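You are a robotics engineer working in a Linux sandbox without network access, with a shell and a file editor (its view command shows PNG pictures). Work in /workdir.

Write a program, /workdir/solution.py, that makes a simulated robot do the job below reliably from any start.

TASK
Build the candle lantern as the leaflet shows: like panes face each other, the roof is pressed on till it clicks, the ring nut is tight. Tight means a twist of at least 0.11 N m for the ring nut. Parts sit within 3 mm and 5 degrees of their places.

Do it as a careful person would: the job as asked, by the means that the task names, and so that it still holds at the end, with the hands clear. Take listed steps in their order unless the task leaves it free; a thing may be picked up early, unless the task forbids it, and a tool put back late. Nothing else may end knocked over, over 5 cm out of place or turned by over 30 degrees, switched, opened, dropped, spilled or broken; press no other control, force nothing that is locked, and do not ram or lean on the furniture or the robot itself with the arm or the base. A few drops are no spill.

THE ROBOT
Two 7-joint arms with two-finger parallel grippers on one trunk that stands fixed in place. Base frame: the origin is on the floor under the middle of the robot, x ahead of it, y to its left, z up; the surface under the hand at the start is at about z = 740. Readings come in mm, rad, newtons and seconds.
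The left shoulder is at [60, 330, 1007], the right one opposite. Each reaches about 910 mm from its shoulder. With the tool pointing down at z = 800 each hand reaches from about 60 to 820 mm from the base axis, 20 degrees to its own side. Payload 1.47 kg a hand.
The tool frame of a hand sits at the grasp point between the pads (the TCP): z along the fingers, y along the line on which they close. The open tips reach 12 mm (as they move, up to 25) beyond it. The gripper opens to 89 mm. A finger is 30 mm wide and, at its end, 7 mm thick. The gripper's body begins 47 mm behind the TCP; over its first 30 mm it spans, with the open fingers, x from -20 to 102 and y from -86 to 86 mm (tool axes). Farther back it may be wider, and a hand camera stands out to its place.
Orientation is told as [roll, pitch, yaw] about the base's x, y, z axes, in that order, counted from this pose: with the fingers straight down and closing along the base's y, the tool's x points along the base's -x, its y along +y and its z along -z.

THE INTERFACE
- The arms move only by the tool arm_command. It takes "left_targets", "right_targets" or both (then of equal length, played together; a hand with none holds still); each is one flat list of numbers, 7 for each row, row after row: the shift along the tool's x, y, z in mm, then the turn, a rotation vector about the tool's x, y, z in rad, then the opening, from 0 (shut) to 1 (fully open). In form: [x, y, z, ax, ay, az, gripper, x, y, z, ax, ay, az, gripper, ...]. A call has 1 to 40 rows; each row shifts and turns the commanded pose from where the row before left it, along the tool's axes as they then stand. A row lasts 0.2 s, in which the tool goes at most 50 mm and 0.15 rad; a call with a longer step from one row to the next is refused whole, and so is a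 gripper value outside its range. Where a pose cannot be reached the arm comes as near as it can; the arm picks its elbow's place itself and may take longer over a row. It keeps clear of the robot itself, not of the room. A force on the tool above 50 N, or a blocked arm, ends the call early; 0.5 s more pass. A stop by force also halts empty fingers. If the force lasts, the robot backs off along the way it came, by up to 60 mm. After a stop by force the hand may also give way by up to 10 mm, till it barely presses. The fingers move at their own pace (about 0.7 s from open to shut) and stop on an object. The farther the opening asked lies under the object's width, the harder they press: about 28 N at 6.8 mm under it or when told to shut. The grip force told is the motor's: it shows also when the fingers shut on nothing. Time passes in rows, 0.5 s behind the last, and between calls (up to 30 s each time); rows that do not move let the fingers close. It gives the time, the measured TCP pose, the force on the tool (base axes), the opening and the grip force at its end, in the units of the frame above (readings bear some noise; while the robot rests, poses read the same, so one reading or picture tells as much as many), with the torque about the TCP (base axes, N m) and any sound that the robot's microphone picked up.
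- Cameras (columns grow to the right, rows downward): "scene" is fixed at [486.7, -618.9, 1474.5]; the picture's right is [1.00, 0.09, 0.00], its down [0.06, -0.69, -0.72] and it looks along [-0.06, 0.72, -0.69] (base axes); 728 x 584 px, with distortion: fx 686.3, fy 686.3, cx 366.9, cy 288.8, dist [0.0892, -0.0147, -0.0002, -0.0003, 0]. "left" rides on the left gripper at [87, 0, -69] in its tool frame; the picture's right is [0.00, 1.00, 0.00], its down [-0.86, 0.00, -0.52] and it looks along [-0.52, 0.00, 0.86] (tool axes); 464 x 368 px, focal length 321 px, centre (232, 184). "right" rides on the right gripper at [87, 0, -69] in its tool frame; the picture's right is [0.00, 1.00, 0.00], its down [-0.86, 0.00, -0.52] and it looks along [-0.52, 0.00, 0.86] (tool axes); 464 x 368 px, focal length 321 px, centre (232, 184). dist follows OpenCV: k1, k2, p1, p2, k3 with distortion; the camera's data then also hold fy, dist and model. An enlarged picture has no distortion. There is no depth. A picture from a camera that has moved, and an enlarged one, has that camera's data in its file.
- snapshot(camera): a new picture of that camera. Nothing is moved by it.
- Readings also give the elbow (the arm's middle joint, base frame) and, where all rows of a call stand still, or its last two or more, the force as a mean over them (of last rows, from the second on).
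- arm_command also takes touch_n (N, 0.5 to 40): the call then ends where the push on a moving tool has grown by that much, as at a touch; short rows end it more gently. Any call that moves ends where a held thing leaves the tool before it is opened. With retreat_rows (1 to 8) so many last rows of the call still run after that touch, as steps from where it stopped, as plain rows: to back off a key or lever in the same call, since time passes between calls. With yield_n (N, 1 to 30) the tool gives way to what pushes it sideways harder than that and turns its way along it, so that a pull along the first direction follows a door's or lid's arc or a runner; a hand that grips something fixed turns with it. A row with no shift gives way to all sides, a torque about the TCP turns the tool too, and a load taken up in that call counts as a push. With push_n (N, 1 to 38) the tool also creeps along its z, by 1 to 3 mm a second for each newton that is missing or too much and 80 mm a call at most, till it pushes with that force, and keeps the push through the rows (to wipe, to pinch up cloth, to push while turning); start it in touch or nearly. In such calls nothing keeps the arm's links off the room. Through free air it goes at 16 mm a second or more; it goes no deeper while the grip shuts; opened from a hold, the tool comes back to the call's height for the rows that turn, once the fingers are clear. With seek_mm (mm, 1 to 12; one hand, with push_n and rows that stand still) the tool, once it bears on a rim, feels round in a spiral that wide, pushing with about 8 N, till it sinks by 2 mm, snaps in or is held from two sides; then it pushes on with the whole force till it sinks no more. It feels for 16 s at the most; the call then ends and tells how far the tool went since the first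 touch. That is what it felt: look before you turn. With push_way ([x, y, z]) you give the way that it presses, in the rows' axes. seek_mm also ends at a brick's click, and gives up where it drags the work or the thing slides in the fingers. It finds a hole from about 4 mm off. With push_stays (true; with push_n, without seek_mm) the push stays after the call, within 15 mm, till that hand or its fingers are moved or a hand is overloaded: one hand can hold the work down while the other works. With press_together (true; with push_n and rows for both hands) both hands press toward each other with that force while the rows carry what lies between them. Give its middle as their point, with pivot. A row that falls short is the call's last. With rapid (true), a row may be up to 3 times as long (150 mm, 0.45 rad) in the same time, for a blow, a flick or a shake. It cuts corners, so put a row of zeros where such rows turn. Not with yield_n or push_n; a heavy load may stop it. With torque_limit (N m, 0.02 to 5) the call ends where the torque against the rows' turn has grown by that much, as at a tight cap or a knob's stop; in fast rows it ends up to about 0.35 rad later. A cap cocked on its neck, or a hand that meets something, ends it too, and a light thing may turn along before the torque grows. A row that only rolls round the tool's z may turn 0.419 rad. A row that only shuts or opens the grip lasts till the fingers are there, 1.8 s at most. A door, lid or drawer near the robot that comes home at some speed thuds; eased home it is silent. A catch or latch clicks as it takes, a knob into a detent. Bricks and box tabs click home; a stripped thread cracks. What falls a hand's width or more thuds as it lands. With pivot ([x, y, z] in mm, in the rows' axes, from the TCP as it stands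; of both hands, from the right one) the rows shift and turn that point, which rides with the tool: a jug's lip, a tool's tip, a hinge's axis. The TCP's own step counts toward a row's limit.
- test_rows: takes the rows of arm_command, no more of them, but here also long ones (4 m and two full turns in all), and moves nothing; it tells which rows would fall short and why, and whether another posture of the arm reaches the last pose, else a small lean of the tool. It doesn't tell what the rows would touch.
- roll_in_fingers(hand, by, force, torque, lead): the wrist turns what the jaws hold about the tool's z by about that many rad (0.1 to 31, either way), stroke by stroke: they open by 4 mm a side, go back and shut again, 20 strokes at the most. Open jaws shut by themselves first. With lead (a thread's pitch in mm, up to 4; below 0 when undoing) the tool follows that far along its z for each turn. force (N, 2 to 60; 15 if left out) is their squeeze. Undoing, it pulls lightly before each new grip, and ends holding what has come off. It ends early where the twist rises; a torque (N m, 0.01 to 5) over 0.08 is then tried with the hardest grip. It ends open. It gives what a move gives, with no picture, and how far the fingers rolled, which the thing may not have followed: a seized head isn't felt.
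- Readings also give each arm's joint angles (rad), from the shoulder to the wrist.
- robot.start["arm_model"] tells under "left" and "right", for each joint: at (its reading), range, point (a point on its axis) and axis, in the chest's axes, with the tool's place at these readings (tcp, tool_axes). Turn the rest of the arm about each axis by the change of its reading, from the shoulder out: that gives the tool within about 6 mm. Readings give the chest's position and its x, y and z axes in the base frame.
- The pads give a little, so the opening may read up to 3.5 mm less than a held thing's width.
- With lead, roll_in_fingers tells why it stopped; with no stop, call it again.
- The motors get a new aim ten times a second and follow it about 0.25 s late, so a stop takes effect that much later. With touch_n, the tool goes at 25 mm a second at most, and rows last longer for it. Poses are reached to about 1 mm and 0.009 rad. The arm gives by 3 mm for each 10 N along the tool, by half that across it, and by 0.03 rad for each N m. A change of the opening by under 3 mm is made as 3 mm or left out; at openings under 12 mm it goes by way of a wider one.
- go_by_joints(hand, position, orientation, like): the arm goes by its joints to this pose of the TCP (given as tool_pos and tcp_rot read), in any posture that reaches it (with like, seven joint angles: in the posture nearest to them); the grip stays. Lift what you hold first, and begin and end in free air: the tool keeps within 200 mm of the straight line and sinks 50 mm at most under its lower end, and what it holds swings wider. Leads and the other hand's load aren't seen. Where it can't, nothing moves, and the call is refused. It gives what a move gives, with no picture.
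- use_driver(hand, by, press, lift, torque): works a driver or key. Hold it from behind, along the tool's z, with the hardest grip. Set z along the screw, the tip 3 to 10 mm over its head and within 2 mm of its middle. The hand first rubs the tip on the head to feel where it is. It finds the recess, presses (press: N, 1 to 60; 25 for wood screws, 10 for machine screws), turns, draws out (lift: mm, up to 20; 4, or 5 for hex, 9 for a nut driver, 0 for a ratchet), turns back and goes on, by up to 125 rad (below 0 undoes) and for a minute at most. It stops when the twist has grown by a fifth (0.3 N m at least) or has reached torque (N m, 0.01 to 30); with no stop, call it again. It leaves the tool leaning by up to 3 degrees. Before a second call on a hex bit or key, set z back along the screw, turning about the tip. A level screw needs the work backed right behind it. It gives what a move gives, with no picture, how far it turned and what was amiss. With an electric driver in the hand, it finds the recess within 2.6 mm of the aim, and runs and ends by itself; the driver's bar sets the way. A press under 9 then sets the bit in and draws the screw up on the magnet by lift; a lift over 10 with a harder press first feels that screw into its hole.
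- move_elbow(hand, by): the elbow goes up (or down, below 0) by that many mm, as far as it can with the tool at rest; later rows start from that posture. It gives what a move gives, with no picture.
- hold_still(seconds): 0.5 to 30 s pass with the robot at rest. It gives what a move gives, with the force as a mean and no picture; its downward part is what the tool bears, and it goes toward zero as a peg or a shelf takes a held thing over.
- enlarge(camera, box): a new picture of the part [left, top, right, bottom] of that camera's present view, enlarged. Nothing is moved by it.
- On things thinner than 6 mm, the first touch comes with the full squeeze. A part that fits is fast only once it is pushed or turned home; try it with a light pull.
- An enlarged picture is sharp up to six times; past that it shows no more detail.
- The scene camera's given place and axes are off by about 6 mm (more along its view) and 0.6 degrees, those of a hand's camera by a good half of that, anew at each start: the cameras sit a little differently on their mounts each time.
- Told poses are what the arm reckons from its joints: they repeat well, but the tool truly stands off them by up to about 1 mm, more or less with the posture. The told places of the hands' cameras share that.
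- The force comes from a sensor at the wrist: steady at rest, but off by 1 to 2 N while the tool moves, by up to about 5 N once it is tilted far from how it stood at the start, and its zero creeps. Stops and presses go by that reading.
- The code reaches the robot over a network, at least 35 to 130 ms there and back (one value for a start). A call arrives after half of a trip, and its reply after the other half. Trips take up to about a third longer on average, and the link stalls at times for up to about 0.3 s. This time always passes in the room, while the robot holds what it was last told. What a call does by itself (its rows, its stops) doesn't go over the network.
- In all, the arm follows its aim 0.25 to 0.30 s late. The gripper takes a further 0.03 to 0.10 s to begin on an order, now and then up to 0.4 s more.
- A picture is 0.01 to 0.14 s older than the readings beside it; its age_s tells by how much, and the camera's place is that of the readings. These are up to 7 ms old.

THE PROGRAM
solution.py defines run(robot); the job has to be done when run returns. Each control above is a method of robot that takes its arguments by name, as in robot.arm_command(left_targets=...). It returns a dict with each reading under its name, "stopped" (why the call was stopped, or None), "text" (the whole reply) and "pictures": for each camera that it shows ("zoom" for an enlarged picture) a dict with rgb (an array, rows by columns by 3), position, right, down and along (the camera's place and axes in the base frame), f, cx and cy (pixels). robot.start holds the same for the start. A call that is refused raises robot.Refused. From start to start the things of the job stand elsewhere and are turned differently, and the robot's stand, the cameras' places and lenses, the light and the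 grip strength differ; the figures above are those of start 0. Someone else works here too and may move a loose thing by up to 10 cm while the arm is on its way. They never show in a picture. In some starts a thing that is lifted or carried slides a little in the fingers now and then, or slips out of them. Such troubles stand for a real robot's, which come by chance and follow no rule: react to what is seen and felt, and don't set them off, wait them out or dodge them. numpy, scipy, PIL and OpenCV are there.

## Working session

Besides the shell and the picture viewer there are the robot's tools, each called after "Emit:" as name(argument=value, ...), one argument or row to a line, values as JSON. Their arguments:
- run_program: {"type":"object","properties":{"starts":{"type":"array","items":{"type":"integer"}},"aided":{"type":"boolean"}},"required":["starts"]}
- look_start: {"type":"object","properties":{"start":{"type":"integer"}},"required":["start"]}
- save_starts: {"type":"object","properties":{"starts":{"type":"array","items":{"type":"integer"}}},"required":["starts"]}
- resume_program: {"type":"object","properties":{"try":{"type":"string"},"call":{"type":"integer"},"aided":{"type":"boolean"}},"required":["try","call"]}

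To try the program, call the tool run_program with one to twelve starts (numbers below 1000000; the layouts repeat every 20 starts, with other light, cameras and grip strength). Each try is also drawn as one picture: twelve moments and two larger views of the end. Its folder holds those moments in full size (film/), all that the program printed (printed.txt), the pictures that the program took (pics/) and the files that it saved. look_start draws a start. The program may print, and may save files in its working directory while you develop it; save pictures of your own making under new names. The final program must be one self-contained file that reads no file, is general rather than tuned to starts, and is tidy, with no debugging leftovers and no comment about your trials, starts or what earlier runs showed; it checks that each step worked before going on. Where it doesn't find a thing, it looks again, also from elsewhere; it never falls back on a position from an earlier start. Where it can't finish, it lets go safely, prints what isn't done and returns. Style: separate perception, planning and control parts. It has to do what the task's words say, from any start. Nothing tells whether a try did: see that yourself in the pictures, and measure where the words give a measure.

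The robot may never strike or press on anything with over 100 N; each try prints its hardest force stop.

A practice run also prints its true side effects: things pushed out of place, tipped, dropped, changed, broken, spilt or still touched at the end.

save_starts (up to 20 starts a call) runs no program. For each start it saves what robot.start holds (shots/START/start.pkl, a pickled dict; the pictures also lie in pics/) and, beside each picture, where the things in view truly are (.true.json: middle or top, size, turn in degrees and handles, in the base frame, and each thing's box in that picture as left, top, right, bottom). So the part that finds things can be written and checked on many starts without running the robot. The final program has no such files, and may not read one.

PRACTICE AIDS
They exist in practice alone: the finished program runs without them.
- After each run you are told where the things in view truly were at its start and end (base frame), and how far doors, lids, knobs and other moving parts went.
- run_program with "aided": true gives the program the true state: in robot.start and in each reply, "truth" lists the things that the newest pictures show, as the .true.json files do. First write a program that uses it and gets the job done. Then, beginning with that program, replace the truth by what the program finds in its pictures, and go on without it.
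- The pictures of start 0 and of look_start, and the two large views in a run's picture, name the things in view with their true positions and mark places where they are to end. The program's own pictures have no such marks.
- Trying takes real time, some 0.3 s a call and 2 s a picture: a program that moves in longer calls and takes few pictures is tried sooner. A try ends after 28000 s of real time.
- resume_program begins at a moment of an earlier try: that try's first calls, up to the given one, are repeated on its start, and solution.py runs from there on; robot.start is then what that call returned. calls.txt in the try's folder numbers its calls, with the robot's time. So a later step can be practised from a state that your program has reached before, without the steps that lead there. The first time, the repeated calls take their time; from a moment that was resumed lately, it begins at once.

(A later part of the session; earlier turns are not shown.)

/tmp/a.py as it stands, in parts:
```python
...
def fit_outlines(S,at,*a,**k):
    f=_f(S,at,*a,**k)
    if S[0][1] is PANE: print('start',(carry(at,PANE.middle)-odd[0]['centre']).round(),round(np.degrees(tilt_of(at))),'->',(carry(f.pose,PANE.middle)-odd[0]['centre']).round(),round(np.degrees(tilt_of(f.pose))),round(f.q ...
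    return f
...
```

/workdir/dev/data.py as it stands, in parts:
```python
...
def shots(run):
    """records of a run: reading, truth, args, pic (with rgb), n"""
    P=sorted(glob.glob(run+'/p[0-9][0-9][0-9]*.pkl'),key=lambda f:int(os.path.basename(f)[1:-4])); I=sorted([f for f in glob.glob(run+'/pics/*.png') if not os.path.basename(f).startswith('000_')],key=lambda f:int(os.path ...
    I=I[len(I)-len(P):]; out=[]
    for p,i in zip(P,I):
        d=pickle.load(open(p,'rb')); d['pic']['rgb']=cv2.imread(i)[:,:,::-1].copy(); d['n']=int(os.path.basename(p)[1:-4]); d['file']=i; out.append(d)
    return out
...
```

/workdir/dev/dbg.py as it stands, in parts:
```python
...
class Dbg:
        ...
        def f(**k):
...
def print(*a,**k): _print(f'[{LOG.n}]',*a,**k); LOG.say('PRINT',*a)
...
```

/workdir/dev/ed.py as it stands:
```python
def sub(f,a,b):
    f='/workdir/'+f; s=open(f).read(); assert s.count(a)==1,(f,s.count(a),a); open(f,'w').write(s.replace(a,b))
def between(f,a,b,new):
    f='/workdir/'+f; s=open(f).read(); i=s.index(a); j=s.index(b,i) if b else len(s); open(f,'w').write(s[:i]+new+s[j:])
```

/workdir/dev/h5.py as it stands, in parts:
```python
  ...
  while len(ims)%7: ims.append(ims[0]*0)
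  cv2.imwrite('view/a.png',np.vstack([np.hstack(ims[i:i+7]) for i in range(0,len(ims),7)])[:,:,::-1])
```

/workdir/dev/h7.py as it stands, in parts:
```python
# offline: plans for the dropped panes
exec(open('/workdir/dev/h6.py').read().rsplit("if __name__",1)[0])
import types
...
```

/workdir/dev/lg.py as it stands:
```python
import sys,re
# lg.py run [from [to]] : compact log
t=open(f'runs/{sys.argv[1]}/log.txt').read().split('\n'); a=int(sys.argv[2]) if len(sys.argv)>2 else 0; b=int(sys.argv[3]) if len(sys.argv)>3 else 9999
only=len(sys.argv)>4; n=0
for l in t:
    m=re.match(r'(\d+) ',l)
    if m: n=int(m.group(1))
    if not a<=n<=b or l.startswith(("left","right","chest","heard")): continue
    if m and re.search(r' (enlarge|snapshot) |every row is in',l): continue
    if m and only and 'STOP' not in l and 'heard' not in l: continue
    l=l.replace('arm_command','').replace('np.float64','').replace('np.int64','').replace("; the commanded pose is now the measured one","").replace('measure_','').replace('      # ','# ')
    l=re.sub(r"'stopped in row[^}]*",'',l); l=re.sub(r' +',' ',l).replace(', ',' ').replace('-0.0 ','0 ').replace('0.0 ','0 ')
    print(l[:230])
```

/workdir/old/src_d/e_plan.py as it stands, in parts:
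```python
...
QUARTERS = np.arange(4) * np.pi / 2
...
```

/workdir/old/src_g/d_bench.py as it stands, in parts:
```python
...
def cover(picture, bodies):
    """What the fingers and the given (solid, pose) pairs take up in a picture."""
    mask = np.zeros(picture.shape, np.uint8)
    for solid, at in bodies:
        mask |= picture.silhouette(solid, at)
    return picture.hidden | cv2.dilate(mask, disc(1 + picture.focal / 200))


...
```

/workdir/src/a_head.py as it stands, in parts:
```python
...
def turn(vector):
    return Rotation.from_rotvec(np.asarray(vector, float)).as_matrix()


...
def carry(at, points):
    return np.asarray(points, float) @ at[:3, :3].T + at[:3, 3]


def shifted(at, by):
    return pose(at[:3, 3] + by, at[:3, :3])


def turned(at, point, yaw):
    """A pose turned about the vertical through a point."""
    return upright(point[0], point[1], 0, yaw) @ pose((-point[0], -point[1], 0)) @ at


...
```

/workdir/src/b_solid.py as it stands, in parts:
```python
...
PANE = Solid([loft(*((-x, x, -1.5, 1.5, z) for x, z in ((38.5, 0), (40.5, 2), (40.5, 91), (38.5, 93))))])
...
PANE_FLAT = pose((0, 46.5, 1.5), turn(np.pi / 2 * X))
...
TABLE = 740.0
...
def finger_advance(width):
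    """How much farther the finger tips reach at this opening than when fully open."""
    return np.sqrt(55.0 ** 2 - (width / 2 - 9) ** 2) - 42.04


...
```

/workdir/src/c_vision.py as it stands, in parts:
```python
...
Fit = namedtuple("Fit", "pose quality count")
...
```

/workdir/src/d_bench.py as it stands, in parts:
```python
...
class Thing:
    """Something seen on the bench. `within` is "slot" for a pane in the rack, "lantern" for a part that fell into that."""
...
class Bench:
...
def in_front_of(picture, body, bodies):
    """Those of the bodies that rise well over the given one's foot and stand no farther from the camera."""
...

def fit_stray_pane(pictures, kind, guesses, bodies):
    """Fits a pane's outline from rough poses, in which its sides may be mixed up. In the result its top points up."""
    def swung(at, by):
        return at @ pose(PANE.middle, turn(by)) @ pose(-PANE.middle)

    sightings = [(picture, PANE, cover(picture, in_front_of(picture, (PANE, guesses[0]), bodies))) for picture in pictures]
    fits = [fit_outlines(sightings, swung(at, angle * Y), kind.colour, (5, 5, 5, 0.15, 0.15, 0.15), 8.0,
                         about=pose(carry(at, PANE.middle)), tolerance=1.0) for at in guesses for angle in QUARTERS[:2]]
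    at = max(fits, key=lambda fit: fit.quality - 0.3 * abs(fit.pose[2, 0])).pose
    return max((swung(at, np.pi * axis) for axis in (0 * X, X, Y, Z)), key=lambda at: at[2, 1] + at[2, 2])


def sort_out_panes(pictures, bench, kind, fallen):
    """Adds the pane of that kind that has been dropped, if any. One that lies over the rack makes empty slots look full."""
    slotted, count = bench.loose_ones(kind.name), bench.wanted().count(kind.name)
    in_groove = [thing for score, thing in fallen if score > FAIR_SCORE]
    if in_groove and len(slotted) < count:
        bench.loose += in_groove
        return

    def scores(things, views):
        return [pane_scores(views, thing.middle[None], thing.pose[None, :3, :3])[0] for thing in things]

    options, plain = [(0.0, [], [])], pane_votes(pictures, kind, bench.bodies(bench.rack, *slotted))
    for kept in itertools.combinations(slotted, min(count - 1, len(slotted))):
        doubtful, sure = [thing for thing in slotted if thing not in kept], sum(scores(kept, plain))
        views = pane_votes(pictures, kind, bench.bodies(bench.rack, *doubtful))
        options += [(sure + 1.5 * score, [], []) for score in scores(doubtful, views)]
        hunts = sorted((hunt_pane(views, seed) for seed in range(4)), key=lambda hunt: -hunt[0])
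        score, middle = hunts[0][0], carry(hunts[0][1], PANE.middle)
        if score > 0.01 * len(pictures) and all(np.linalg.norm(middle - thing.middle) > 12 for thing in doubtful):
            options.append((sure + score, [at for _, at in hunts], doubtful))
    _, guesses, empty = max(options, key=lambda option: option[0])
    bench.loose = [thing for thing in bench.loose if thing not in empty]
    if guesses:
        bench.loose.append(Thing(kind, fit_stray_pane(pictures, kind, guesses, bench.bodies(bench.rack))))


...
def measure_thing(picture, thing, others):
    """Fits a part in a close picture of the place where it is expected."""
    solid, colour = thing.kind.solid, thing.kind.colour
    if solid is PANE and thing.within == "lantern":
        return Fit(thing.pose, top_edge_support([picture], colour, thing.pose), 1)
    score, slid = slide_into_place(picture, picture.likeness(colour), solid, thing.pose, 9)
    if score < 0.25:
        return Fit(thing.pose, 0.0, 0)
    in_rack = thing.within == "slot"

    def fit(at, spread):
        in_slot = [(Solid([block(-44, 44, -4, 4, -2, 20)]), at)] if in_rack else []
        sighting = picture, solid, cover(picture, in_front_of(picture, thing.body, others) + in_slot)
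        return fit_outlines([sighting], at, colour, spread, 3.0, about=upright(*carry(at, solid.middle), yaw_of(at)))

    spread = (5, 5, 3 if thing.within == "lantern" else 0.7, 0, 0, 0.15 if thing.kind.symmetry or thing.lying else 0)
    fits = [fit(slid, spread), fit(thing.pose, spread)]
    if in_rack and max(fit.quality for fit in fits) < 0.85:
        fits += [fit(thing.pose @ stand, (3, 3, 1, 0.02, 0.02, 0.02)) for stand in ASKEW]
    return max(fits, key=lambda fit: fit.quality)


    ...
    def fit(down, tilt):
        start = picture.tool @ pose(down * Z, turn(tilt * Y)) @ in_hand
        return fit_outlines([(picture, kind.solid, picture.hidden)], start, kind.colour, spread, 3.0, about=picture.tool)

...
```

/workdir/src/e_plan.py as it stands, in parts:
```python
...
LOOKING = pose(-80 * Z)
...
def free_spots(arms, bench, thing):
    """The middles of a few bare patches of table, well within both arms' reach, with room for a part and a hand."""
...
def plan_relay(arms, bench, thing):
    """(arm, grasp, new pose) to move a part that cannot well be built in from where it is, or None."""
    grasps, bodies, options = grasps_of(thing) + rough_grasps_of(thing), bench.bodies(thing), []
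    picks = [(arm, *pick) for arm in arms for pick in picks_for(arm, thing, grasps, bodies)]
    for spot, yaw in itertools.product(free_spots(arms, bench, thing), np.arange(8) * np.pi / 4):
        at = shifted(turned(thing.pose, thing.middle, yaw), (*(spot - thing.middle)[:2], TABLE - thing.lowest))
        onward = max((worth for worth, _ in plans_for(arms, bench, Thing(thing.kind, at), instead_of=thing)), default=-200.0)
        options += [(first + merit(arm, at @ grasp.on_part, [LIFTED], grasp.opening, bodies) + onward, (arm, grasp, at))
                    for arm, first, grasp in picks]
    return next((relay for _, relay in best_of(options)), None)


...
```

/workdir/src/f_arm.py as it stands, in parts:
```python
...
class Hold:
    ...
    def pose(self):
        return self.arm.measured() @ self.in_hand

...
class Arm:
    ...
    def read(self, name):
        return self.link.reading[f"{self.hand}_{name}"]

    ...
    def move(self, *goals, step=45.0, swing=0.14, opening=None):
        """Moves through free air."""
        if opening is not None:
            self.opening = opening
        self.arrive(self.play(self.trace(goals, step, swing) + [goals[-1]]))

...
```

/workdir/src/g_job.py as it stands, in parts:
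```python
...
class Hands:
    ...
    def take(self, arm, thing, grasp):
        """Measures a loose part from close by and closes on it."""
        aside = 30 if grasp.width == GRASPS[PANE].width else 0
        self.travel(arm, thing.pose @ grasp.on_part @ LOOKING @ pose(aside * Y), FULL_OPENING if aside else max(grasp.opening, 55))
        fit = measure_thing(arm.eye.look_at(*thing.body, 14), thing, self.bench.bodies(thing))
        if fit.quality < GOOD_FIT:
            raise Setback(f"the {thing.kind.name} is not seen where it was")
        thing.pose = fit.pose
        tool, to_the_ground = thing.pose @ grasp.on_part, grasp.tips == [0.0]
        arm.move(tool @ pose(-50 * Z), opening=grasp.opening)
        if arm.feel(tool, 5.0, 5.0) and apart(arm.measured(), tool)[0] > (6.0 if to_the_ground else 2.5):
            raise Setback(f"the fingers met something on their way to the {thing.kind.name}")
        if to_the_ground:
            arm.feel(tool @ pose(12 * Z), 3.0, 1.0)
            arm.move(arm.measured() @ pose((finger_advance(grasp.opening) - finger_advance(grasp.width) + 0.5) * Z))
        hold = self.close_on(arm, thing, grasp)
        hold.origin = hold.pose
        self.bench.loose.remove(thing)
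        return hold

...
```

```bash
cd /workdir && cat > dev/last.py <<'EOF'
import sys,glob,cv2,numpy as np
# last.py run:call ... : picture taken last before the call (with its fit if any)
ims=[]
for a in sys.argv[1:]:
    r,n=a.split(':'); n=int(n); P=[f for f in sorted(glob.glob(f'runs/{r}/p[0-9]*.pkl')) if int(f[-7:-4])<=n]; k=int(P[-1][-7:-4])
    F=sorted(glob.glob(f'runs/{r}/fit_{k:04d}_*.jpg'))
    if F: im=cv2.imread(F[0])[:,:464]
    else:
        sys.path.insert(0,'/workdir/dev'); from data import shots
        im=(255*(([d for d in shots('runs/'+r) if d['n']==k][0]['pic']['rgb'][:,:,::-1])/255)**.7).astype(np.uint8)
    im=cv2.resize(im,(400,317)); cv2.putText(im,a[9:],(4,308),0,.55,(0,255,255),1,cv2.LINE_AA); ims.append(im)
while len(ims)%4: ims.append(ims[0]*0)
cv2.imwrite('view/a.png',np.vstack([np.hstack(ims[i:i+4]) for i in range(0,len(ims),4)]))
EOF
python3 dev/last.py 043_start0:96 043_start2:144 043_start3:102 043_start4:173 043_start4:212 043_start7:100 043_start10:144 043_start13:105
for a in "043_start0 93 96" "043_start2 138 144" "043_start3 96 102" "043_start4 168 173" "043_start4 209 212" "043_start7 93 100" "043_start10 141 144"; do echo "== $a"; python3 dev/lg.py $a | grep -v "fit_stray\|SURVEY\|=====\|lantern_in" | sed 's/ q\[.*\]//; s/ T\[[^]]*\]//' | cut -c1-150; done
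```

```text
== 043_start0 93 96
# PLAN none
94 129.6 go_by_joints Rx0 [340.3 -459.3 1019.9] [0 0.251 -0.698] F[-0.6 0 0.0] w88.8/0.2
# TAKE orange pane None tilt 90 w3 lean 1
95 132.2 go_by_joints Lx0 [513.6 164.2 909.8] [-0.021 -0.002 1.438] F[0.1 0.2 0.1] w88.3/0
# PRINT Looking again as the orange pane is not seen where it was.
== 043_start2 138 144
# PLAN orange pane left>left wound 1.8/1.7 room -1/60
# TAKE orange pane None tilt 22 w81 lean 14
139 204.3 Lx3 [573.9 45.4 885.1] [0 0.002 1.185] F[0.1 -0.1 -0.1] w18.1/0.2
140 206.6 go_by_joints Lx0 [557.3 179.8 884.4] [0.018 -0.253 -0.112] F[0 0 -0.1] w18.1/0
141 207.7 Lx2 [558.1 179.3 864.0] [0.018 -0.251 -0.112] F[-0.2 0 0.0] w88.4/0.1
# fit thing orange q0.68 n153 d[ 1.69 -0.27 -0.06] r[ 0. -0. 0.79] at[600.93 173.4 729.16] yaw-95.4
# fit thing orange q0.62 n152 d[1.73 2.08 0.04] r[ 0. -0. 0.8] at[601.13 176.13 729.25] yaw-95.4
143 208.9 Lx2 [567.1 174.1 834.7] [0.017 -0.25 -0.103] F[0.1 0 0.2] w88.4/0.1
144 210.3 {'touch_n': 5.0} Lx11 [568.9 174.6 830.1] [0.019 -0.252 -0.103] F[-0.4 -0.1 0.2] w88.8/0.1 STOP stopped in row 4 (left hand): touch
# PRINT Looking again as the fingers met something on their way to the orange pane.
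== 043_start3 96 102
# PLAN orange pane left>right wound 4.9/2.3 room -6/60
# TAKE orange pane None tilt 89 w81 lean 14
98 134.8 go_by_joints Rx0 [643.3 47.2 883.2] [-0.023 0.25 -1.883] F[-0.4 0.5 -0.2] w88.9/0
99 136.8 Rx3 [643.3 48.0 832.0] [-0.023 0.25 -1.883] F[-0.1 0.6 -0.3] w88.9/0
# fit thing orange q0.85 n265 d[-0.05 -0.49 1.02] r[ 0. -0. -0.24] at[630.03 12.52 739.99] yaw162.4
# fit thing orange q0.85 n265 d[ 0.28 -0.15 1.02] r[ 0. -0. -0.23] at[630.03 12.52 739.99] yaw162.4
101 138.1 Rx2 [644.8 56.1 803.8] [-0.023 0.25 -1.883] F[-0.3 0.8 -0.2] w88.9/0.1
102 140 {'touch_n': 5.0} Rx10 [645.8 60.8 781.3] [-0.023 0.25 -1.883] F[-0.2 0.5 -0.2] w88.9/0.1 STOP stopped in row 7 (right hand): touch
# PRINT Looking again as the fingers met something on their way to the orange pane.
== 043_start4 168 173
# PLAN green pane right>left wound 2.7/3.3 room -1/41
# TAKE green pane None tilt 87 w81 lean 11
169 261.0 go_by_joints Lx0 [447.4 39.2 890.3] [-0.194 0 1.214] F[0 0 -0.1] w18.0/0.1
170 262.0 Lx2 [447.5 39.7 879.3] [-0.194 0 1.214] F[0.1 -0.2 0.1] w88.8/0.2
# fit thing green q0.73 n126 d[ 0.21 -0.49 0.06] r[-0. 0. 0.72] at[442.86 -1.05 783.76] yaw160.3
# fit thing green q0.37 n170 d[ 0.03 -0.39 0.1 ] r[-0. -0. -1.3] at[448.17 -9.35 783.8 ] yaw158.3
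172 263.1 Lx2 [446.3 46.5 849.6] [-0.194 0 1.224] F[-0.1 -0.2 -0.1] w88.8/0.1
173 264.5 {'touch_n': 5.0} Lx11 [448.5 46.3 841.9] [-0.194 0 1.224] F[0 -0.1 0.0] w88.8/0.1 STOP stopped in row 4 (left hand): touch
# PRINT Looking again as the fingers met something on their way to the green pane.
== 043_start4 209 212
# PLAN green pane left>right wound 3.7/1.2 room -7/41
# TAKE green pane None tilt 55 w81 lean 7
210 321.2 go_by_joints Rx0 [458.8 20.8 887.4] [0.129 0.003 -0.284] F[0.1 0.4 0.6] w88.8/0
211 323.0 Rx2 [458.0 21.8 877.1] [0.129 0.003 -0.284] F[0.2 0.5 0.8] w88.8/0
# PRINT Looking again as the green pane is not seen where it was.
== 043_start7 93 100
93 131.8 {'touch_n': 8.0} Lx21 [486.3 153.9 837.4] [0.002 -0.002 1.25] F[0.9 0 -0.7] w2.9/24.5
94 134.7 {'touch_n': 5.0} Lx21 [487.0 153.6 829.9] [0.002 0 1.25] F[0 0.3 0.3] w2.9/24.9 STOP stopped in row 12 (left hand): touch
# STEP lower orange pane True excess 0.3 xy [ 0.1 -0.2] load [-0.1 0.2 0.8 -0.05 0. 0.01]
# STEP settle orange pane True excess 0.3 xy load [-0.1 0.2 0.8 -0.05 0. 0.01]
95 136.0 Lx2 [487.0 153.6 829.9] [0.002 0 1.25] F[0.1 0.2 -0.2] w18.0/0
# PLAN none
# TAKE orange pane None tilt 89 w81 lean 15
96 137.8 Lx3 [486.4 153.4 885.2] [0.002 0 1.25] F[0.5 -0.1 -0.2] w18.0/0.1
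97 139.3 go_by_joints Lx0 [622.1 186.7 885.2] [0.045 -0.251 1.337] F[0.3 0.4 -0.4] w18.0/0
98 140.5 Lx3 [621.6 187.2 833.8] [0.044 -0.248 1.339] F[0.4 0 -0.1] w88.9/0.1
# fit thing orange q0.69 n196 d[-0.03 0.98 -1.47] r[ 0. -0. 1.78] at[642.11 286.31 739.39] yaw-10.9
# fit thing orange q0.70 n196 d[ 3.32 1.23 -1.48] r[ 0. -0. 1.76] at[642.12 286.31 739.38] yaw-10.9
100 141.7 Lx2 [625.6 193.0 808.2] [0.052 -0.248 1.36] F[0 -0.2 -0.1] w88.9/0.1 STOP stopped in row 2 (left hand): the force on the tool passed its lim
# PRINT Looking again as the left hand was stopped on its way (stopped in row 2 (left hand): the force on the tool passed its limit at 50 N (the readi
== 043_start10 141 144
# PLAN orange pane right>right wound 1.2/0.4 room 44/59
# TAKE orange pane None tilt 0 w3 lean 0
143 211.6 go_by_joints Rx0 [577.9 -17.8 898.2] [0.005 0.002 -0.663] F[-0.1 0.4 -0.4] w88.8/0
# PRINT Looking again as the orange pane is not seen where it was.
```

View /workdir/view/a.png

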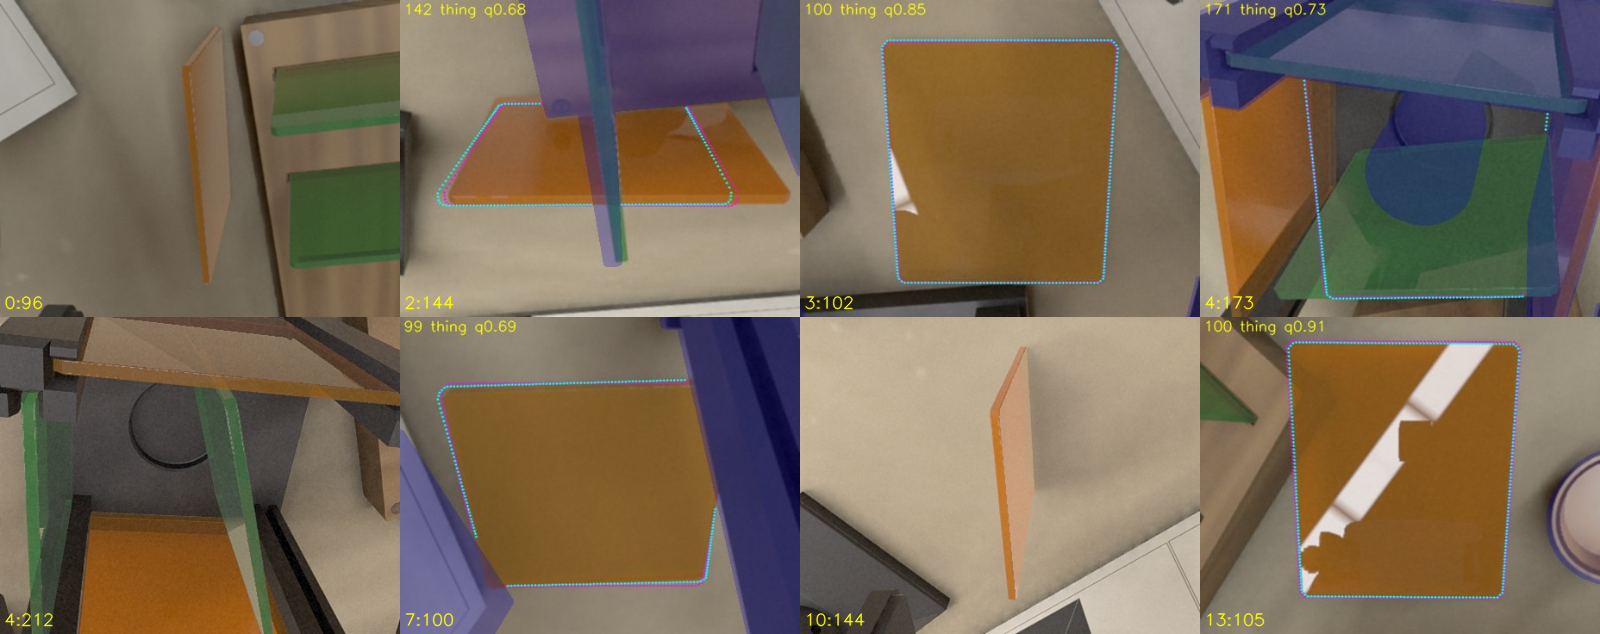

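```bash
cd /workdir && cat > /tmp/ed9.py <<'EOF'
exec(open('/workdir/dev/ed.py').read())
between('src/d_bench.py','def fit_stray_pane(','def sort_out_panes','''def fit_stray_pane(pictures, kind, guesses, bodies):
    """Fits a pane's outline from rough poses, in which its sides may be mixed up. In the result its top points up."""
    def swung(at, by):
        return at @ pose(PANE.middle, turn(by)) @ pose(-PANE.middle)

    def credit(fit):
        return fit.quality - 0.1 * abs(fit.pose[2, 0]) - max(TABLE - Thing(kind, fit.pose).lowest, 0) / 30

    sightings = [(picture, PANE, cover(picture, in_front_of(picture, (PANE, guesses[0]), bodies))) for picture in pictures]
    fits = [fit_outlines(sightings, swung(at, angle * Y), kind.colour, (5, 5, 5, 0.15, 0.15, 0.15), 8.0,
                         about=pose(carry(at, PANE.middle)), tolerance=1.0) for at in guesses for angle in QUARTERS[:2]]
    flips = [swung(max(fits, key=credit).pose, np.pi * axis) for axis in (0 * X, X, Y, Z)]
    at = max(flips, key=lambda at: at[2, 1] + at[2, 2])
    slope = np.cross(Y, at[2, :3])
    return swung(at, slope) if at[2, 1] > np.cos(0.07) else at


''')
sub('src/d_bench.py','''    if score < 0.25:
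        return Fit(thing.pose, 0.0, 0)
    in_rack = thing.within == "slot"
''','''    in_rack = thing.within == "slot"
    if score < 0.25 and (in_rack or solid is not PANE):
        return Fit(thing.pose, 0.0, 0)
''')
sub('src/g_job.py','arm.move(tool @ pose(-50 * Z), opening=grasp.opening)','arm.move(tool @ LOOKING, opening=grasp.opening)')
sub('src/g_job.py','- finger_advance(grasp.width) + 0.5) * Z))','- finger_advance(grasp.width) + 1.2) * Z))')
between('src/e_plan.py','    for spot, yaw in itertools.product(free_spots','        onward = max(','''    normal = thing.pose[:3, 1]
    on_long_edge = thing.kind.solid is PANE and thing.lying and normal[2] < 0.3
    set_down = Thing(thing.kind, pose(axes=turn(0.3 * on_long_edge * np.cross(normal, Z))) @ thing.pose)
    for spot, yaw in itertools.product(free_spots(arms, bench, thing), np.arange(8) * np.pi / 4):
        at = shifted(turned(set_down.pose, set_down.middle, yaw), (*(spot - set_down.middle)[:2], TABLE - set_down.lowest))
''')
sub('src/e_plan.py','''    """(arm, grasp, new pose) to move a part that cannot well be built in from where it is, or None."""''','''    """(arm, grasp, new pose) to move a part that cannot well be built in from where it is, or None.

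    The part keeps its slope; only a pane that stands on its long edge is tipped, so that it comes to lie flat.
    """''')
EOF
python3 /tmp/ed9.py; python3 - <<'EOF'
exec(open('/workdir/dev/t3.py').read().split("if __name__")[0])
at=pose(axes=turn([.03,.02,1.]))@PANE_FLAT
s=np.cross(Y,at[2,:3]); print(at[2,:3],(at@pose(axes=turn(s)))[2,:3].round(5).tolist())
EOF
./mk.sh dev/e36.py
```

```text
[-0.    1.   -0.03] [-0.0, 1.0, -1e-05]
2056 solution.py
```

Emit:
run_program(
  starts=[0,1,2,6,10,16,7,11],
  aided=true,
)

```text
start 0: the program ran to its end; ended at 698 s after 476 calls; force stops 0; side effects: none; picture: runs/044_start0/film.png
truly, at the start (base frame, mm): lantern frame middle [506.0, 11.0, 794.0], turned 123.0 degrees; votive cup middle [387.0, 96.0, 754.0], turned -173.0 degrees; votive candle middle [357.0, 21.0, 767.0], turned 155.0 degrees; orange glass pane middle [474.0, 288.0, 792.0], turned 0.0 degrees; green glass pane middle [474.0, 184.0, 792.0], turned 0.0 degrees; orange glass pane middle [474.0, 236.0, 792.0], turned 0.0 degrees; green glass pane middle [474.0, 132.0, 792.0], turned 0.0 degrees; copper cowl middle [334.0, -99.0, 746.0], turned 159.0 degrees; lantern roof middle [455.0, -146.0, 778.0], turned 173.0 degrees; ring nut middle [303.0, -190.0, 748.0], turned -139.0 degrees; leaflet middle [771.0, -38.0, 873.0], turned -73.0 degrees
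truly, at the end (base frame, mm): lantern frame middle [506.0, 14.0, 794.0], turned 119.0 degrees; votive cup middle [387.0, 96.0, 754.0], turned -173.0 degrees; votive candle middle [357.0, 23.0, 767.0], turned 153.0 degrees; orange glass pane middle [483.0, 54.0, 798.0], turned -150.0 degrees; green glass pane middle [541.0, 122.0, 775.0], turned -61.0 degrees; orange glass pane middle [528.0, -26.0, 798.0], turned -150.0 degrees; green glass pane middle [474.0, 135.0, 793.0], turned 0.0 degrees; copper cowl middle [334.0, -99.0, 746.0], turned 159.0 degrees; lantern roof middle [455.0, -146.0, 778.0], turned 173.0 degrees; ring nut middle [303.0, -190.0, 748.0], turned -139.0 degrees
[42] Looking again, as test drop.
[152] Looking again, as the fingers met something on their way to the orange pane.
[281] Looking again, as test drop.
[319] Looking again, as the green pane is not seen where it was.
[357] Looking again, as the green pane is not seen where it was.
[395] Looking again, as the green pane is not seen where it was.
[433] Looking again, as the green pane is not seen where it was.
[471] STOP the green pane is not seen where it was
[476] panes in: 2

start 1: the program ran to its end; ended at 504 s after 308 calls; force stops 0; side effects: none; picture: runs/044_start1/film.png
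truly, at the start (base frame, mm): lantern frame middle [435.0, -139.0, 794.0], turned 112.0 degrees; votive cup middle [336.0, 177.0, 754.0], turned -31.0 degrees; votive candle middle [321.0, 78.0, 767.0], turned -43.0 degrees; orange glass pane middle [424.0, 188.0, 792.0], turned 0.0 degrees; green glass pane middle [424.0, 84.0, 792.0], turned 0.0 degrees; orange glass pane middle [424.0, 136.0, 792.0], turned 0.0 degrees; green glass pane middle [424.0, 32.0, 792.0], turned 0.0 degrees; copper cowl middle [292.0, -8.0, 746.0], turned 16.0 degrees; lantern roof middle [280.0, -227.0, 778.0], turned 4.0 degrees; ring nut middle [445.0, -314.0, 748.0], turned -160.0 degrees; leaflet middle [673.0, -64.0, 873.0], turned -96.0 degrees
truly, at the end (base frame, mm): lantern frame middle [435.0, -139.0, 794.0], turned 112.0 degrees; votive cup middle [336.0, 177.0, 754.0], turned -31.0 degrees; votive candle middle [321.0, 78.0, 767.0], turned -43.0 degrees; orange glass pane middle [445.0, 89.0, 811.0], turned 0.0 degrees; green glass pane middle [424.0, 82.0, 793.0], turned 0.0 degrees; orange glass pane middle [419.0, -96.0, 798.0], turned 22.0 degrees; green glass pane middle [424.0, 32.0, 792.0], turned 0.0 degrees; copper cowl middle [292.0, -8.0, 746.0], turned 16.0 degrees; lantern roof middle [280.0, -227.0, 778.0], turned 4.0 degrees; ring nut middle [445.0, -314.0, 748.0], turned -160.0 degrees
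[42] Looking again, as test drop.
[103] Looking again, as the fingers met something on their way to the orange pane.
[143] Looking again, as the fingers met something on their way to the orange pane.
[183] Looking again, as the fingers met something on their way to the orange pane.
[223] Looking again, as the fingers met something on their way to the orange pane.
[263] Looking again, as the fingers met something on their way to the orange pane.
[303] STOP the fingers met something on their way to the orange pane
[308] panes in: 1

start 2: the program ran to its end; ended at 626 s after 386 calls; force stops 0; side effects: none; picture: runs/044_start2/film.png
truly, at the start (base frame, mm): lantern frame middle [617.0, 29.0, 794.0], turned -112.0 degrees; votive cup middle [522.0, 407.0, 754.0], turned 24.0 degrees; votive candle middle [332.0, 17.0, 767.0], turned -139.0 degrees; orange glass pane middle [524.0, 338.0, 792.0], turned 0.0 degrees; green glass pane middle [524.0, 234.0, 792.0], turned 0.0 degrees; orange glass pane middle [524.0, 286.0, 792.0], turned 0.0 degrees; green glass pane middle [524.0, 182.0, 792.0], turned 0.0 degrees; copper cowl middle [495.0, 66.0, 746.0], turned 170.0 degrees; lantern roof middle [483.0, -179.0, 778.0], turned -61.0 degrees; ring nut middle [417.0, 91.0, 748.0], turned 53.0 degrees
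truly, at the end (base frame, mm): lantern frame middle [616.0, 29.0, 794.0], turned -113.0 degrees; votive cup middle [522.0, 407.0, 754.0], turned 24.0 degrees; votive candle middle [326.0, 19.0, 767.0], turned -143.0 degrees; orange glass pane middle [659.0, 11.0, 798.0], turned -113.0 degrees; green glass pane middle [599.0, -14.0, 798.0], turned -22.0 degrees; orange glass pane middle [574.0, 46.0, 798.0], turned -113.0 degrees; green glass pane middle [634.0, 71.0, 798.0], turned 157.0 degrees; copper cowl middle [495.0, 66.0, 746.0], turned 170.0 degrees; lantern roof middle [483.0, -179.0, 778.0], turned -61.0 degrees; ring nut middle [417.0, 91.0, 748.0], turned 53.0 degrees
[42] Looking again, as test drop.
[84] Looking again, as the part slipped out of the fingers.
[227] Looking again, as the part slipped out of the fingers.
[265] Looking again, as the green pane is not seen where it was.
[330] Looking again, as test drop.
[386] panes in: 4

start 6: the program ran to its end; ended at 575 s after 366 calls; force stops 0; side effects: none; picture: runs/044_start6/film.png
truly, at the start (base frame, mm): lantern frame middle [443.0, -34.0, 794.0], turned 170.0 degrees; votive cup middle [339.0, 108.0, 754.0], turned -108.0 degrees; votive candle middle [391.0, 295.0, 767.0], turned -77.0 degrees; orange glass pane middle [424.0, 238.0, 792.0], turned 0.0 degrees; green glass pane middle [424.0, 134.0, 792.0], turned 0.0 degrees; orange glass pane middle [424.0, 186.0, 792.0], turned 0.0 degrees; green glass pane middle [424.0, 82.0, 792.0], turned 0.0 degrees; copper cowl middle [368.0, -379.0, 746.0], turned -91.0 degrees; lantern roof middle [462.0, -247.0, 778.0], turned 12.0 degrees; ring nut middle [237.0, 160.0, 748.0], turned 178.0 degrees; leaflet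 middle [730.0, 1.0, 873.0], turned -102.0 degrees
truly, at the end (base frame, mm): lantern frame middle [448.0, -31.0, 794.0], turned 170.0 degrees; votive cup middle [339.0, 108.0, 754.0], turned -108.0 degrees; votive candle middle [391.0, 295.0, 767.0], turned -77.0 degrees; orange glass pane middle [493.0, -40.0, 798.0], turned -100.0 degrees; green glass pane middle [440.0, -77.0, 798.0], turned -10.0 degrees; orange glass pane middle [403.0, -24.0, 798.0], turned 80.0 degrees; green glass pane middle [456.0, 14.0, 799.0], turned -10.0 degrees; copper cowl middle [368.0, -379.0, 746.0], turned -91.0 degrees; lantern roof middle [462.0, -247.0, 778.0], turned 12.0 degrees; ring nut middle [237.0, 160.0, 748.0], turned 178.0 degrees
[42] Looking again, as test drop.
[106] Looking again, as the part slipped out of the fingers.
[199] Looking again, as the part slipped out of the fingers.
[297] Looking again, as test drop.
[366] panes in: 4

start 10: the program ran to its end; ended at 664 s after 417 calls; force stops 0; side effects: none; picture: runs/044_start10/film.png
truly, at the start (base frame, mm): lantern frame middle [335.0, -62.0, 794.0], turned -166.0 degrees; votive cup middle [321.0, -280.0, 754.0], turned -64.0 degrees; votive candle middle [440.0, -49.0, 767.0], turned -164.0 degrees; orange glass pane middle [424.0, 238.0, 792.0], turned 0.0 degrees; green glass pane middle [424.0, 134.0, 792.0], turned 0.0 degrees; orange glass pane middle [424.0, 186.0, 792.0], turned 0.0 degrees; green glass pane middle [424.0, 82.0, 792.0], turned 0.0 degrees; copper cowl middle [350.0, -181.0, 746.0], turned -81.0 degrees; lantern roof middle [570.0, -222.0, 778.0], turned -87.0 degrees; ring nut middle [470.0, -283.0, 748.0], turned 120.0 degrees
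truly, at the end (base frame, mm): lantern frame middle [335.0, -62.0, 794.0], turned -166.0 degrees; votive cup middle [321.0, -280.0, 754.0], turned -64.0 degrees; votive candle middle [440.0, -49.0, 767.0], turned -164.0 degrees; orange glass pane middle [325.0, -18.0, 798.0], turned 14.0 degrees; green glass pane middle [351.0, 99.0, 759.0], turned 1.0 degrees; orange glass pane middle [347.0, -107.0, 798.0], turned 14.0 degrees; green glass pane middle [290.0, -73.0, 798.0], turned -76.0 degrees; copper cowl middle [350.0, -181.0, 746.0], turned -81.0 degrees; lantern roof middle [570.0, -222.0, 778.0], turned -87.0 degrees; ring nut middle [470.0, -283.0, 748.0], turned 120.0 degrees
[37] Looking again, as the part slipped out of the fingers.
[88] Looking again, as test drop.
[231] Looking again, as test drop.
[276] Looking again, as the part slipped out of the fingers.
[320] Looking again, as the part slipped out of the fingers.
[365] Looking again, as the part slipped out of the fingers.
[410] Looking again, as the fingers closed to 72.9 mm, not on the green pane.
[411] STOP the part slipped out of the fingers
[417] panes in: 3

start 16: the program ran to its end; ended at 438 s after 269 calls; force stops 0; side effects: none; picture: runs/044_start16/film.png
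truly, at the start (base frame, mm): lantern frame middle [553.0, -12.0, 794.0], turned -70.0 degrees; votive cup middle [406.0, -162.0, 754.0], turned 113.0 degrees; votive candle middle [394.0, 139.0, 767.0], turned -56.0 degrees; orange glass pane middle [474.0, 238.0, 792.0], turned 0.0 degrees; green glass pane middle [474.0, 134.0, 792.0], turned 0.0 degrees; orange glass pane middle [474.0, 186.0, 792.0], turned 0.0 degrees; green glass pane middle [474.0, 82.0, 792.0], turned 0.0 degrees; copper cowl middle [358.0, 50.0, 746.0], turned 21.0 degrees; lantern roof middle [559.0, -230.0, 778.0], turned 108.0 degrees; ring nut middle [313.0, -261.0, 748.0], turned -34.0 degrees; leaflet middle [756.0, -138.0, 873.0], turned -89.0 degrees
truly, at the end (base frame, mm): lantern frame middle [553.0, -12.0, 794.0], turned -71.0 degrees; votive cup middle [406.0, -162.0, 754.0], turned 113.0 degrees; votive candle middle [394.0, 140.0, 767.0], turned -56.0 degrees; orange glass pane middle [510.0, -28.0, 798.0], turned 109.0 degrees; green glass pane middle [474.0, 134.0, 792.0], turned 0.0 degrees; orange glass pane middle [422.0, 79.0, 779.0], turned 4.0 degrees; green glass pane middle [475.0, 83.0, 793.0], turned 0.0 degrees; copper cowl middle [358.0, 50.0, 746.0], turned 21.0 degrees; lantern roof middle [559.0, -230.0, 778.0], turned 108.0 degrees; ring nut middle [313.0, -261.0, 748.0], turned -34.0 degrees
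[64] Looking again, as test drop.
[113] Looking again, as the part slipped out of the fingers.
[153] Looking again, as the fingers met something on their way to the orange pane.
[190] Looking again, as the fingers met something on their way to the orange pane.
[227] Looking again, as the fingers met something on their way to the orange pane.
[264] STOP the fingers met something on their way to the orange pane
[269] panes in: 1

start 7: the program ran to its end; ended at 391 s after 262 calls; force stops 0; side effects: none; picture: runs/044_start7/film.png
truly, at the start (base frame, mm): lantern frame middle [531.0, 140.0, 794.0], turned 72.0 degrees; votive cup middle [395.0, 56.0, 754.0], turned -175.0 degrees; votive candle middle [306.0, 332.0, 767.0], turned -41.0 degrees; orange glass pane middle [474.0, 388.0, 792.0], turned 0.0 degrees; green glass pane middle [474.0, 284.0, 792.0], turned 0.0 degrees; orange glass pane middle [474.0, 336.0, 792.0], turned 0.0 degrees; green glass pane middle [474.0, 232.0, 792.0], turned 0.0 degrees; copper cowl middle [396.0, 157.0, 746.0], turned 71.0 degrees; lantern roof middle [512.0, -51.0, 778.0], turned 2.0 degrees; ring nut middle [302.0, -39.0, 748.0], turned 95.0 degrees; leaflet middle [757.0, 65.0, 873.0], turned -96.0 degrees
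truly, at the end (base frame, mm): lantern frame middle [531.0, 140.0, 794.0], turned 72.0 degrees; votive cup middle [395.0, 56.0, 754.0], turned -175.0 degrees; votive candle middle [306.0, 332.0, 767.0], turned -41.0 degrees; orange glass pane middle [475.0, 361.0, 801.0], turned 0.0 degrees; green glass pane middle [474.0, 284.0, 792.0], turned 0.0 degrees; orange glass pane middle [474.0, 334.0, 793.0], turned 0.0 degrees; green glass pane middle [474.0, 232.0, 792.0], turned 0.0 degrees; copper cowl middle [396.0, 157.0, 746.0], turned 71.0 degrees; lantern roof middle [512.0, -51.0, 778.0], turned 2.0 degrees; ring nut middle [302.0, -39.0, 748.0], turned 95.0 degrees
[41] Looking again, as test drop.
[84] Looking again, as the fingers met something on their way to the orange pane.
[127] Looking again, as the fingers met something on their way to the orange pane.
[171] Looking again, as the fingers met something on their way to the orange pane.
[214] Looking again, as the fingers met something on their way to the orange pane.
[257] STOP the fingers met something on their way to the orange pane
[262] panes in: 0

start 11: the program ran to its end; ended at 619 s after 393 calls; force stops 0; side effects: none; picture: runs/044_start11/film.png
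truly, at the start (base frame, mm): lantern frame middle [479.0, -18.0, 794.0], turned 4.0 degrees; votive cup middle [338.0, 53.0, 754.0], turned -171.0 degrees; votive candle middle [381.0, 283.0, 767.0], turned -122.0 degrees; orange glass pane middle [424.0, 238.0, 792.0], turned 0.0 degrees; green glass pane middle [424.0, 134.0, 792.0], turned 0.0 degrees; orange glass pane middle [424.0, 186.0, 792.0], turned 0.0 degrees; green glass pane middle [424.0, 82.0, 792.0], turned 0.0 degrees; copper cowl middle [359.0, -173.0, 746.0], turned -139.0 degrees; lantern roof middle [405.0, -414.0, 778.0], turned -113.0 degrees; ring nut middle [253.0, -217.0, 748.0], turned 57.0 degrees; leaflet middle [708.0, 61.0, 873.0], turned -107.0 degrees
truly, at the end (base frame, mm): lantern frame middle [478.0, -18.0, 794.0], turned 4.0 degrees; votive cup middle [338.0, 53.0, 754.0], turned -171.0 degrees; votive candle middle [381.0, 283.0, 767.0], turned -122.0 degrees; orange glass pane middle [476.0, 28.0, 798.0], turned 4.0 degrees; green glass pane middle [432.0, -22.0, 798.0], turned 94.0 degrees; orange glass pane middle [482.0, -64.0, 798.0], turned 4.0 degrees; green glass pane middle [525.0, -15.0, 798.0], turned -86.0 degrees; copper cowl middle [359.0, -173.0, 746.0], turned -139.0 degrees; lantern roof middle [405.0, -414.0, 778.0], turned -113.0 degrees
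[42] Looking again, as test drop.
[80] Looking again, as the orange pane is not seen where it was.
[138] Looking again, as the orange pane is not seen where it was.
[279] Looking again, as test drop.
[393] panes in: 4
```

```bash
cd /workdir; python3 dev/last.py 044_start0:319 044_start1:103 044_start16:153 044_start7:84 044_start10:276 044_start11:80 044_start11:138 044_start2:265
for a in "044_start0 316 319" "044_start1 97 103" "044_start16 104 113" "044_start16 149 153" "044_start7 78 84" "044_start10 269 276" ; do echo "== $a"; python3 dev/lg.py $a | grep -v "fit_stray\|SURVEY\|=====\|lantern_in" | sed 's/ q\[.*\]//; s/ T\[[^]]*\]//' | cut -c1-140; done
```

```text
== 044_start0 316 319
# PLAN green pane left>left wound 0.4/2.8 room 15/60
# TAKE green pane slot tilt 0 w3 lean 0
318 486.4 go_by_joints Lx0 [474.0 163.1 903.9] [0.002 0.005 0.005] F[0.3 0 0.4] w88.8/0
# PRINT Looking again as the green pane is not seen where it was.
== 044_start1 97 103
# PLAN orange pane right>right wound 0.7/3.1 room 1/60
# TAKE orange pane None tilt 12 w81 lean 0
99 149.7 go_by_joints Lx0 [444.5 89.7 904.3] [0.005 -0.002 1.616] F[0 -0.3 0.1] w18.0/0
100 151.4 Lx2 [444.3 89.6 904.1] [0.005 -0.002 1.616] F[0.1 -0.3 0.3] w88.7/0
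# fit thing orange q0.83 n127 d[-0.25 -0.95 -0.66] r[ 0. 0. -2.31] at[443.74 97.98 763.07] yaw0.4
# fit thing orange q0.83 n127 d[ 0.36 -1.62 -0.69] r[ 0. 0. -2.31] at[443.76 98. 763.04] yaw0.4
102 152.7 Lx2 [444.2 88.2 902.8] [0.005 -0.002 1.578] F[-0.1 -0.1 0.5] w88.7/0.1
103 155.8 {'touch_n': 5.0} Lx16 [444.3 88.3 850.6] [0.009 -0.001 1.578] F[0.1 -0.2 1.8] w88.7/0.6 STOP stopped in row 13 (left hand): touch
# PRINT Looking again as the fingers met something on their way to the orange pane.
== 044_start16 104 113
104 147.1 Lx2 [596.9 241.3 833.4] [-0.002 0.002 0.983] F[-0.8 0.2 0.3] w88.7/0.1
105 151.2 {'touch_n': 5.0} Lx17 [596.8 240.3 753.8] [-0.002 0.002 0.983] F[-0.7 0 0.2] w88.7/0.1
106 152.8 {'touch_n': 3.0} Lx13 [596.9 240.4 752.3] [0 0.002 0.983] F[-0.8 0.1 1.0] w88.7/0.1 STOP stopped in row 5 (left hand): touch
107 153.8 Lx2 [596.7 240.4 754.5] [-0.002 0.002 0.983] F[-1.2 0.2 0.2] w88.7/0.1
108 155.5 Lx2 [597.2 240.5 755.4] [0 0 0.983] F[-1.2 0.5 3.1] w80.3/22.3
109 158.2 Lx7 [597.2 240.5 917.3] [0.002 0 0.983] F[-0.9 0 -0.5] w80.3/28.4
110 160.3 go_by_joints Lx0 [399.6 -0.5 990.4] [0.005 0.915 1.576] F[-1.0 0.1 0.0] w80.3/27.3
# fit in_hand orange q0.85 n197 d[ 1.37 -0.15 2.01] r[ 0. -4.49 -0. ] at[399.64 6.67 958.24] yaw-0.1
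# HELD orange pane est d[ 0.2 -0.2 3.2] r[ 0. -4.5 -0. ] | true d[ 1.5 -0.4 2.8] tilt 138 yaw 0
112 162.4 go_by_joints Rx0 [399.3 -92.6 1068.3] [0.731 0.002 0.0] F[-0.9 -0.1 0.5] w88.7/0.1
113 163.2 Rx2 [400 -92.9 1068.5] [0.733 0.002 0.0] F[-0.4 -0.1 0.1] w21.5/2.7 STOP stopped in row 1 (left hand): the held thing left the too
# PRINT Looking again as the part slipped out of the fingers.
== 044_start16 149 153
149 223.9 go_by_joints Rx0 [340.1 -460 1019.9] [0.002 0.248 -0.698] F[-0.3 -0.1 0.0] w88.7/0
# TAKE orange pane None tilt 90 w3 lean 16
150 226.8 go_by_joints Lx0 [425.0 80.4 898.3] [0.288 0.004 1.63] F[-1.1 -0.4 -0.2] w88.7/0
# fit thing orange q0.82 n124 d[ 1.11 0.5 -0.01] r[ 0. -0. 0.09] at[424.51 33.2 778.18] yaw-177.7
# fit thing orange q0.83 n124 d[-0.44 1.11 -0.03] r[ 0. -0. 0.09] at[424.5 33.21 778.16] yaw-177.7
152 228.0 Lx2 [454.6 81.4 890.3] [0.291 0 1.636] F[-0.6 -0.1 0.5] w15.7/0.1
153 230.3 {'touch_n': 5.0} Lx17 [447.3 80.2 866.2] [0.286 0.002 1.634] F[-1.0 -0.2 1.7] w15.1/0.1 STOP stopped in row 8 (left hand): touch
# PRINT Looking again as the fingers met something on their way to the orange pane.
== 044_start7 78 84
# PLAN orange pane left>left wound 3.1/1.6 room -1/34
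# TAKE orange pane slot tilt 0 w3 lean 0
81 110.8 go_by_joints Lx0 [471.5 304.5 904.0] [-0.002 -0.002 -3.141] F[0.1 0.5 -0.3] w88.9/0
# fit thing orange q0.16 n93 d[-1.48 -0.82 0.03] r[ 0. -0. 1.29] at[463.86 336.47 746.03] yaw1.3
# fit thing orange q0.56 n88 d[ 2.22 -1.59 -0.18] r[ 0. -0. -0.24] at[473.99 332.85 745.82] yaw-0.2
# fit thing orange q0.10 n99 d[-1.54 -1.48 0.22] r[-0.7 0.03 0.8 ] at[470.2 338.39 764.22] yaw0.8
# fit thing orange q0.57 n93 d[-1.05 1.61 0.46] r[-0.35 0.03 0.14] at[470.7 335.76 746.45] yaw0.1
# fit thing orange q0.65 n109 d[3.84 3.47 0.04] r[ 3.69 -0.58 -0.46] at[476.09 334.9 764.14] yaw-0.5
# fit thing orange q0.16 n96 d[-4.37 -0.53 0.4 ] r[ 0.18 -0.44 0.23] at[467.76 334.05 746.39] yaw0.2
# fit thing orange q0.51 n89 d[ 7.13 -1.57 -0.37] r[ 1.8 0.69 -1.84] at[476.27 333.98 753.87] yaw-2.2
# fit thing orange q0.46 n94 d[ 0.29 -2.42 -0.1 ] r[ 1.3 -0.6 2. ] at[474.63 332.71 754.14] yaw2.3
# fit thing orange q0.39 n94 d[ 4.92 -0.76 -0.35] r[1.53 0.22 0.28] at[483.18 334.94 754.94] yaw-0.1
# fit thing orange q0.53 n91 d[ 1.95 -1.98 -0.34] r[ 1.98 -0.7 1.87] at[467.59 333.67 754.86] yaw2.3
# fit thing orange q0.46 n92 d[ 4.01 -2.36 -0.2 ] r[ 0.94 0.77 -0.69] at[490.91 332.66 756.24] yaw-0.9
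# fit thing orange q0.52 n89 d[ 1.61 -1.41 -0.28] r[ 2.89 -0.87 1.85] at[458.29 334.88 756.19] yaw2.7
# fit thing orange q0.45 n96 d[-0.22 -2.61 0.17] r[ 0.99 1.01 -0.77] at[493.48 332.41 757.82] yaw-1.1
# fit thing orange q0.26 n88 d[-1.06 -0.98 -0.29] r[ 2.6 -0.65 -0.05] at[448.5 335.47 757.5 ] yaw0.8
# fit thing orange q0.42 n103 d[-2.42 -1.81 0.13] r[ 0.44 -0.47 0.74] at[500.25 333.18 760.06] yaw0.6
# fit thing orange q0.48 n99 d[ 0.73 -3.15 -0.06] r[ 1.52 -0.57 3.31] at[442.38 331.49 759.57] yaw3.9
# fit thing orange q0.34 n104 d[-2.75 -2.18 0.25] r[-0.02 -0. 0.68] at[505.26 332.47 761.91] yaw0.7
# fit thing orange q0.47 n92 d[ 2.39 -2.72 -0.42] r[ 2.23 -0.55 3.08] at[438.3 332.37 761.07] yaw4.0
# fit thing orange q0.16 n105 d[ 1.39 -1.12 -0.08] r[-0.19 0.23 0.03] at[514.63 333.2 763.91] yaw0.1
# fit thing orange q0.45 n93 d[ 1.57 -2.74 0.06] r[ 2.85 -0.57 3.59] at[432.09 332.39 763.94] yaw5.1
83 112.2 Lx2 [474.7 324.7 922.3] [-0.066 0.012 3.133] F[0.3 0.2 -0.5] w15.6/0.1
84 115.8 {'touch_n': 5.0} Lx16 [475.5 329.0 857.3] [-0.066 0.011 3.133] F[-0.5 1.4 -0.1] w15.6/0.1 STOP stopped in row 15 (left hand): touch
# PRINT Looking again as the fingers met something on their way to the orange pane.
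== 044_start10 269 276
269 422.6 Lx2 [416.7 74.0 867.3] [0.039 -0.003 1.558] F[0.1 -0.3 0.3] w88.4/0
# fit thing green q0.89 n263 d[0.09 0.14 0.12] r[0. 0. 0.32] at[411.52 4.64 740.96] yaw179.7
# fit thing green q0.88 n263 d[ 0.09 -0.55 0.12] r[0. 0. 0.32] at[411.52 4.64 740.95] yaw179.7
271 423.8 Lx2 [416.8 74.0 867.6] [0.038 -0.003 1.56] F[0.1 -0.1 0.3] w88.4/0.1
272 427.6 {'touch_n': 5.0} Lx16 [413.0 74.5 787.5] [0.04 -0.003 1.567] F[0.2 -0.1 0.0] w88.4/0
273 430.1 {'touch_n': 3.0} Lx12 [413.6 74.2 780.2] [0.038 -0.001 1.567] F[0.3 0 0.4] w88.4/0.4 STOP stopped in row 10 (left hand): touch
274 431.2 Lx2 [413.7 74.0 782.6] [0.038 -0.001 1.567] F[0.3 0 0.0] w88.4/0.1
275 432.4 Lx2 [414.0 74.1 783.5] [0.035 -0.002 1.567] F[1.4 0.2 1.9] w80.4/22.2
276 434.1 Lx6 [413.0 74.7 911.5] [0.039 -0.002 1.567] F[0.3 0 -0.1] w71.6/0.1 STOP stopped in row 6 (left hand): the held thing left the too
# PRINT Looking again as the part slipped out of the fingers.
```

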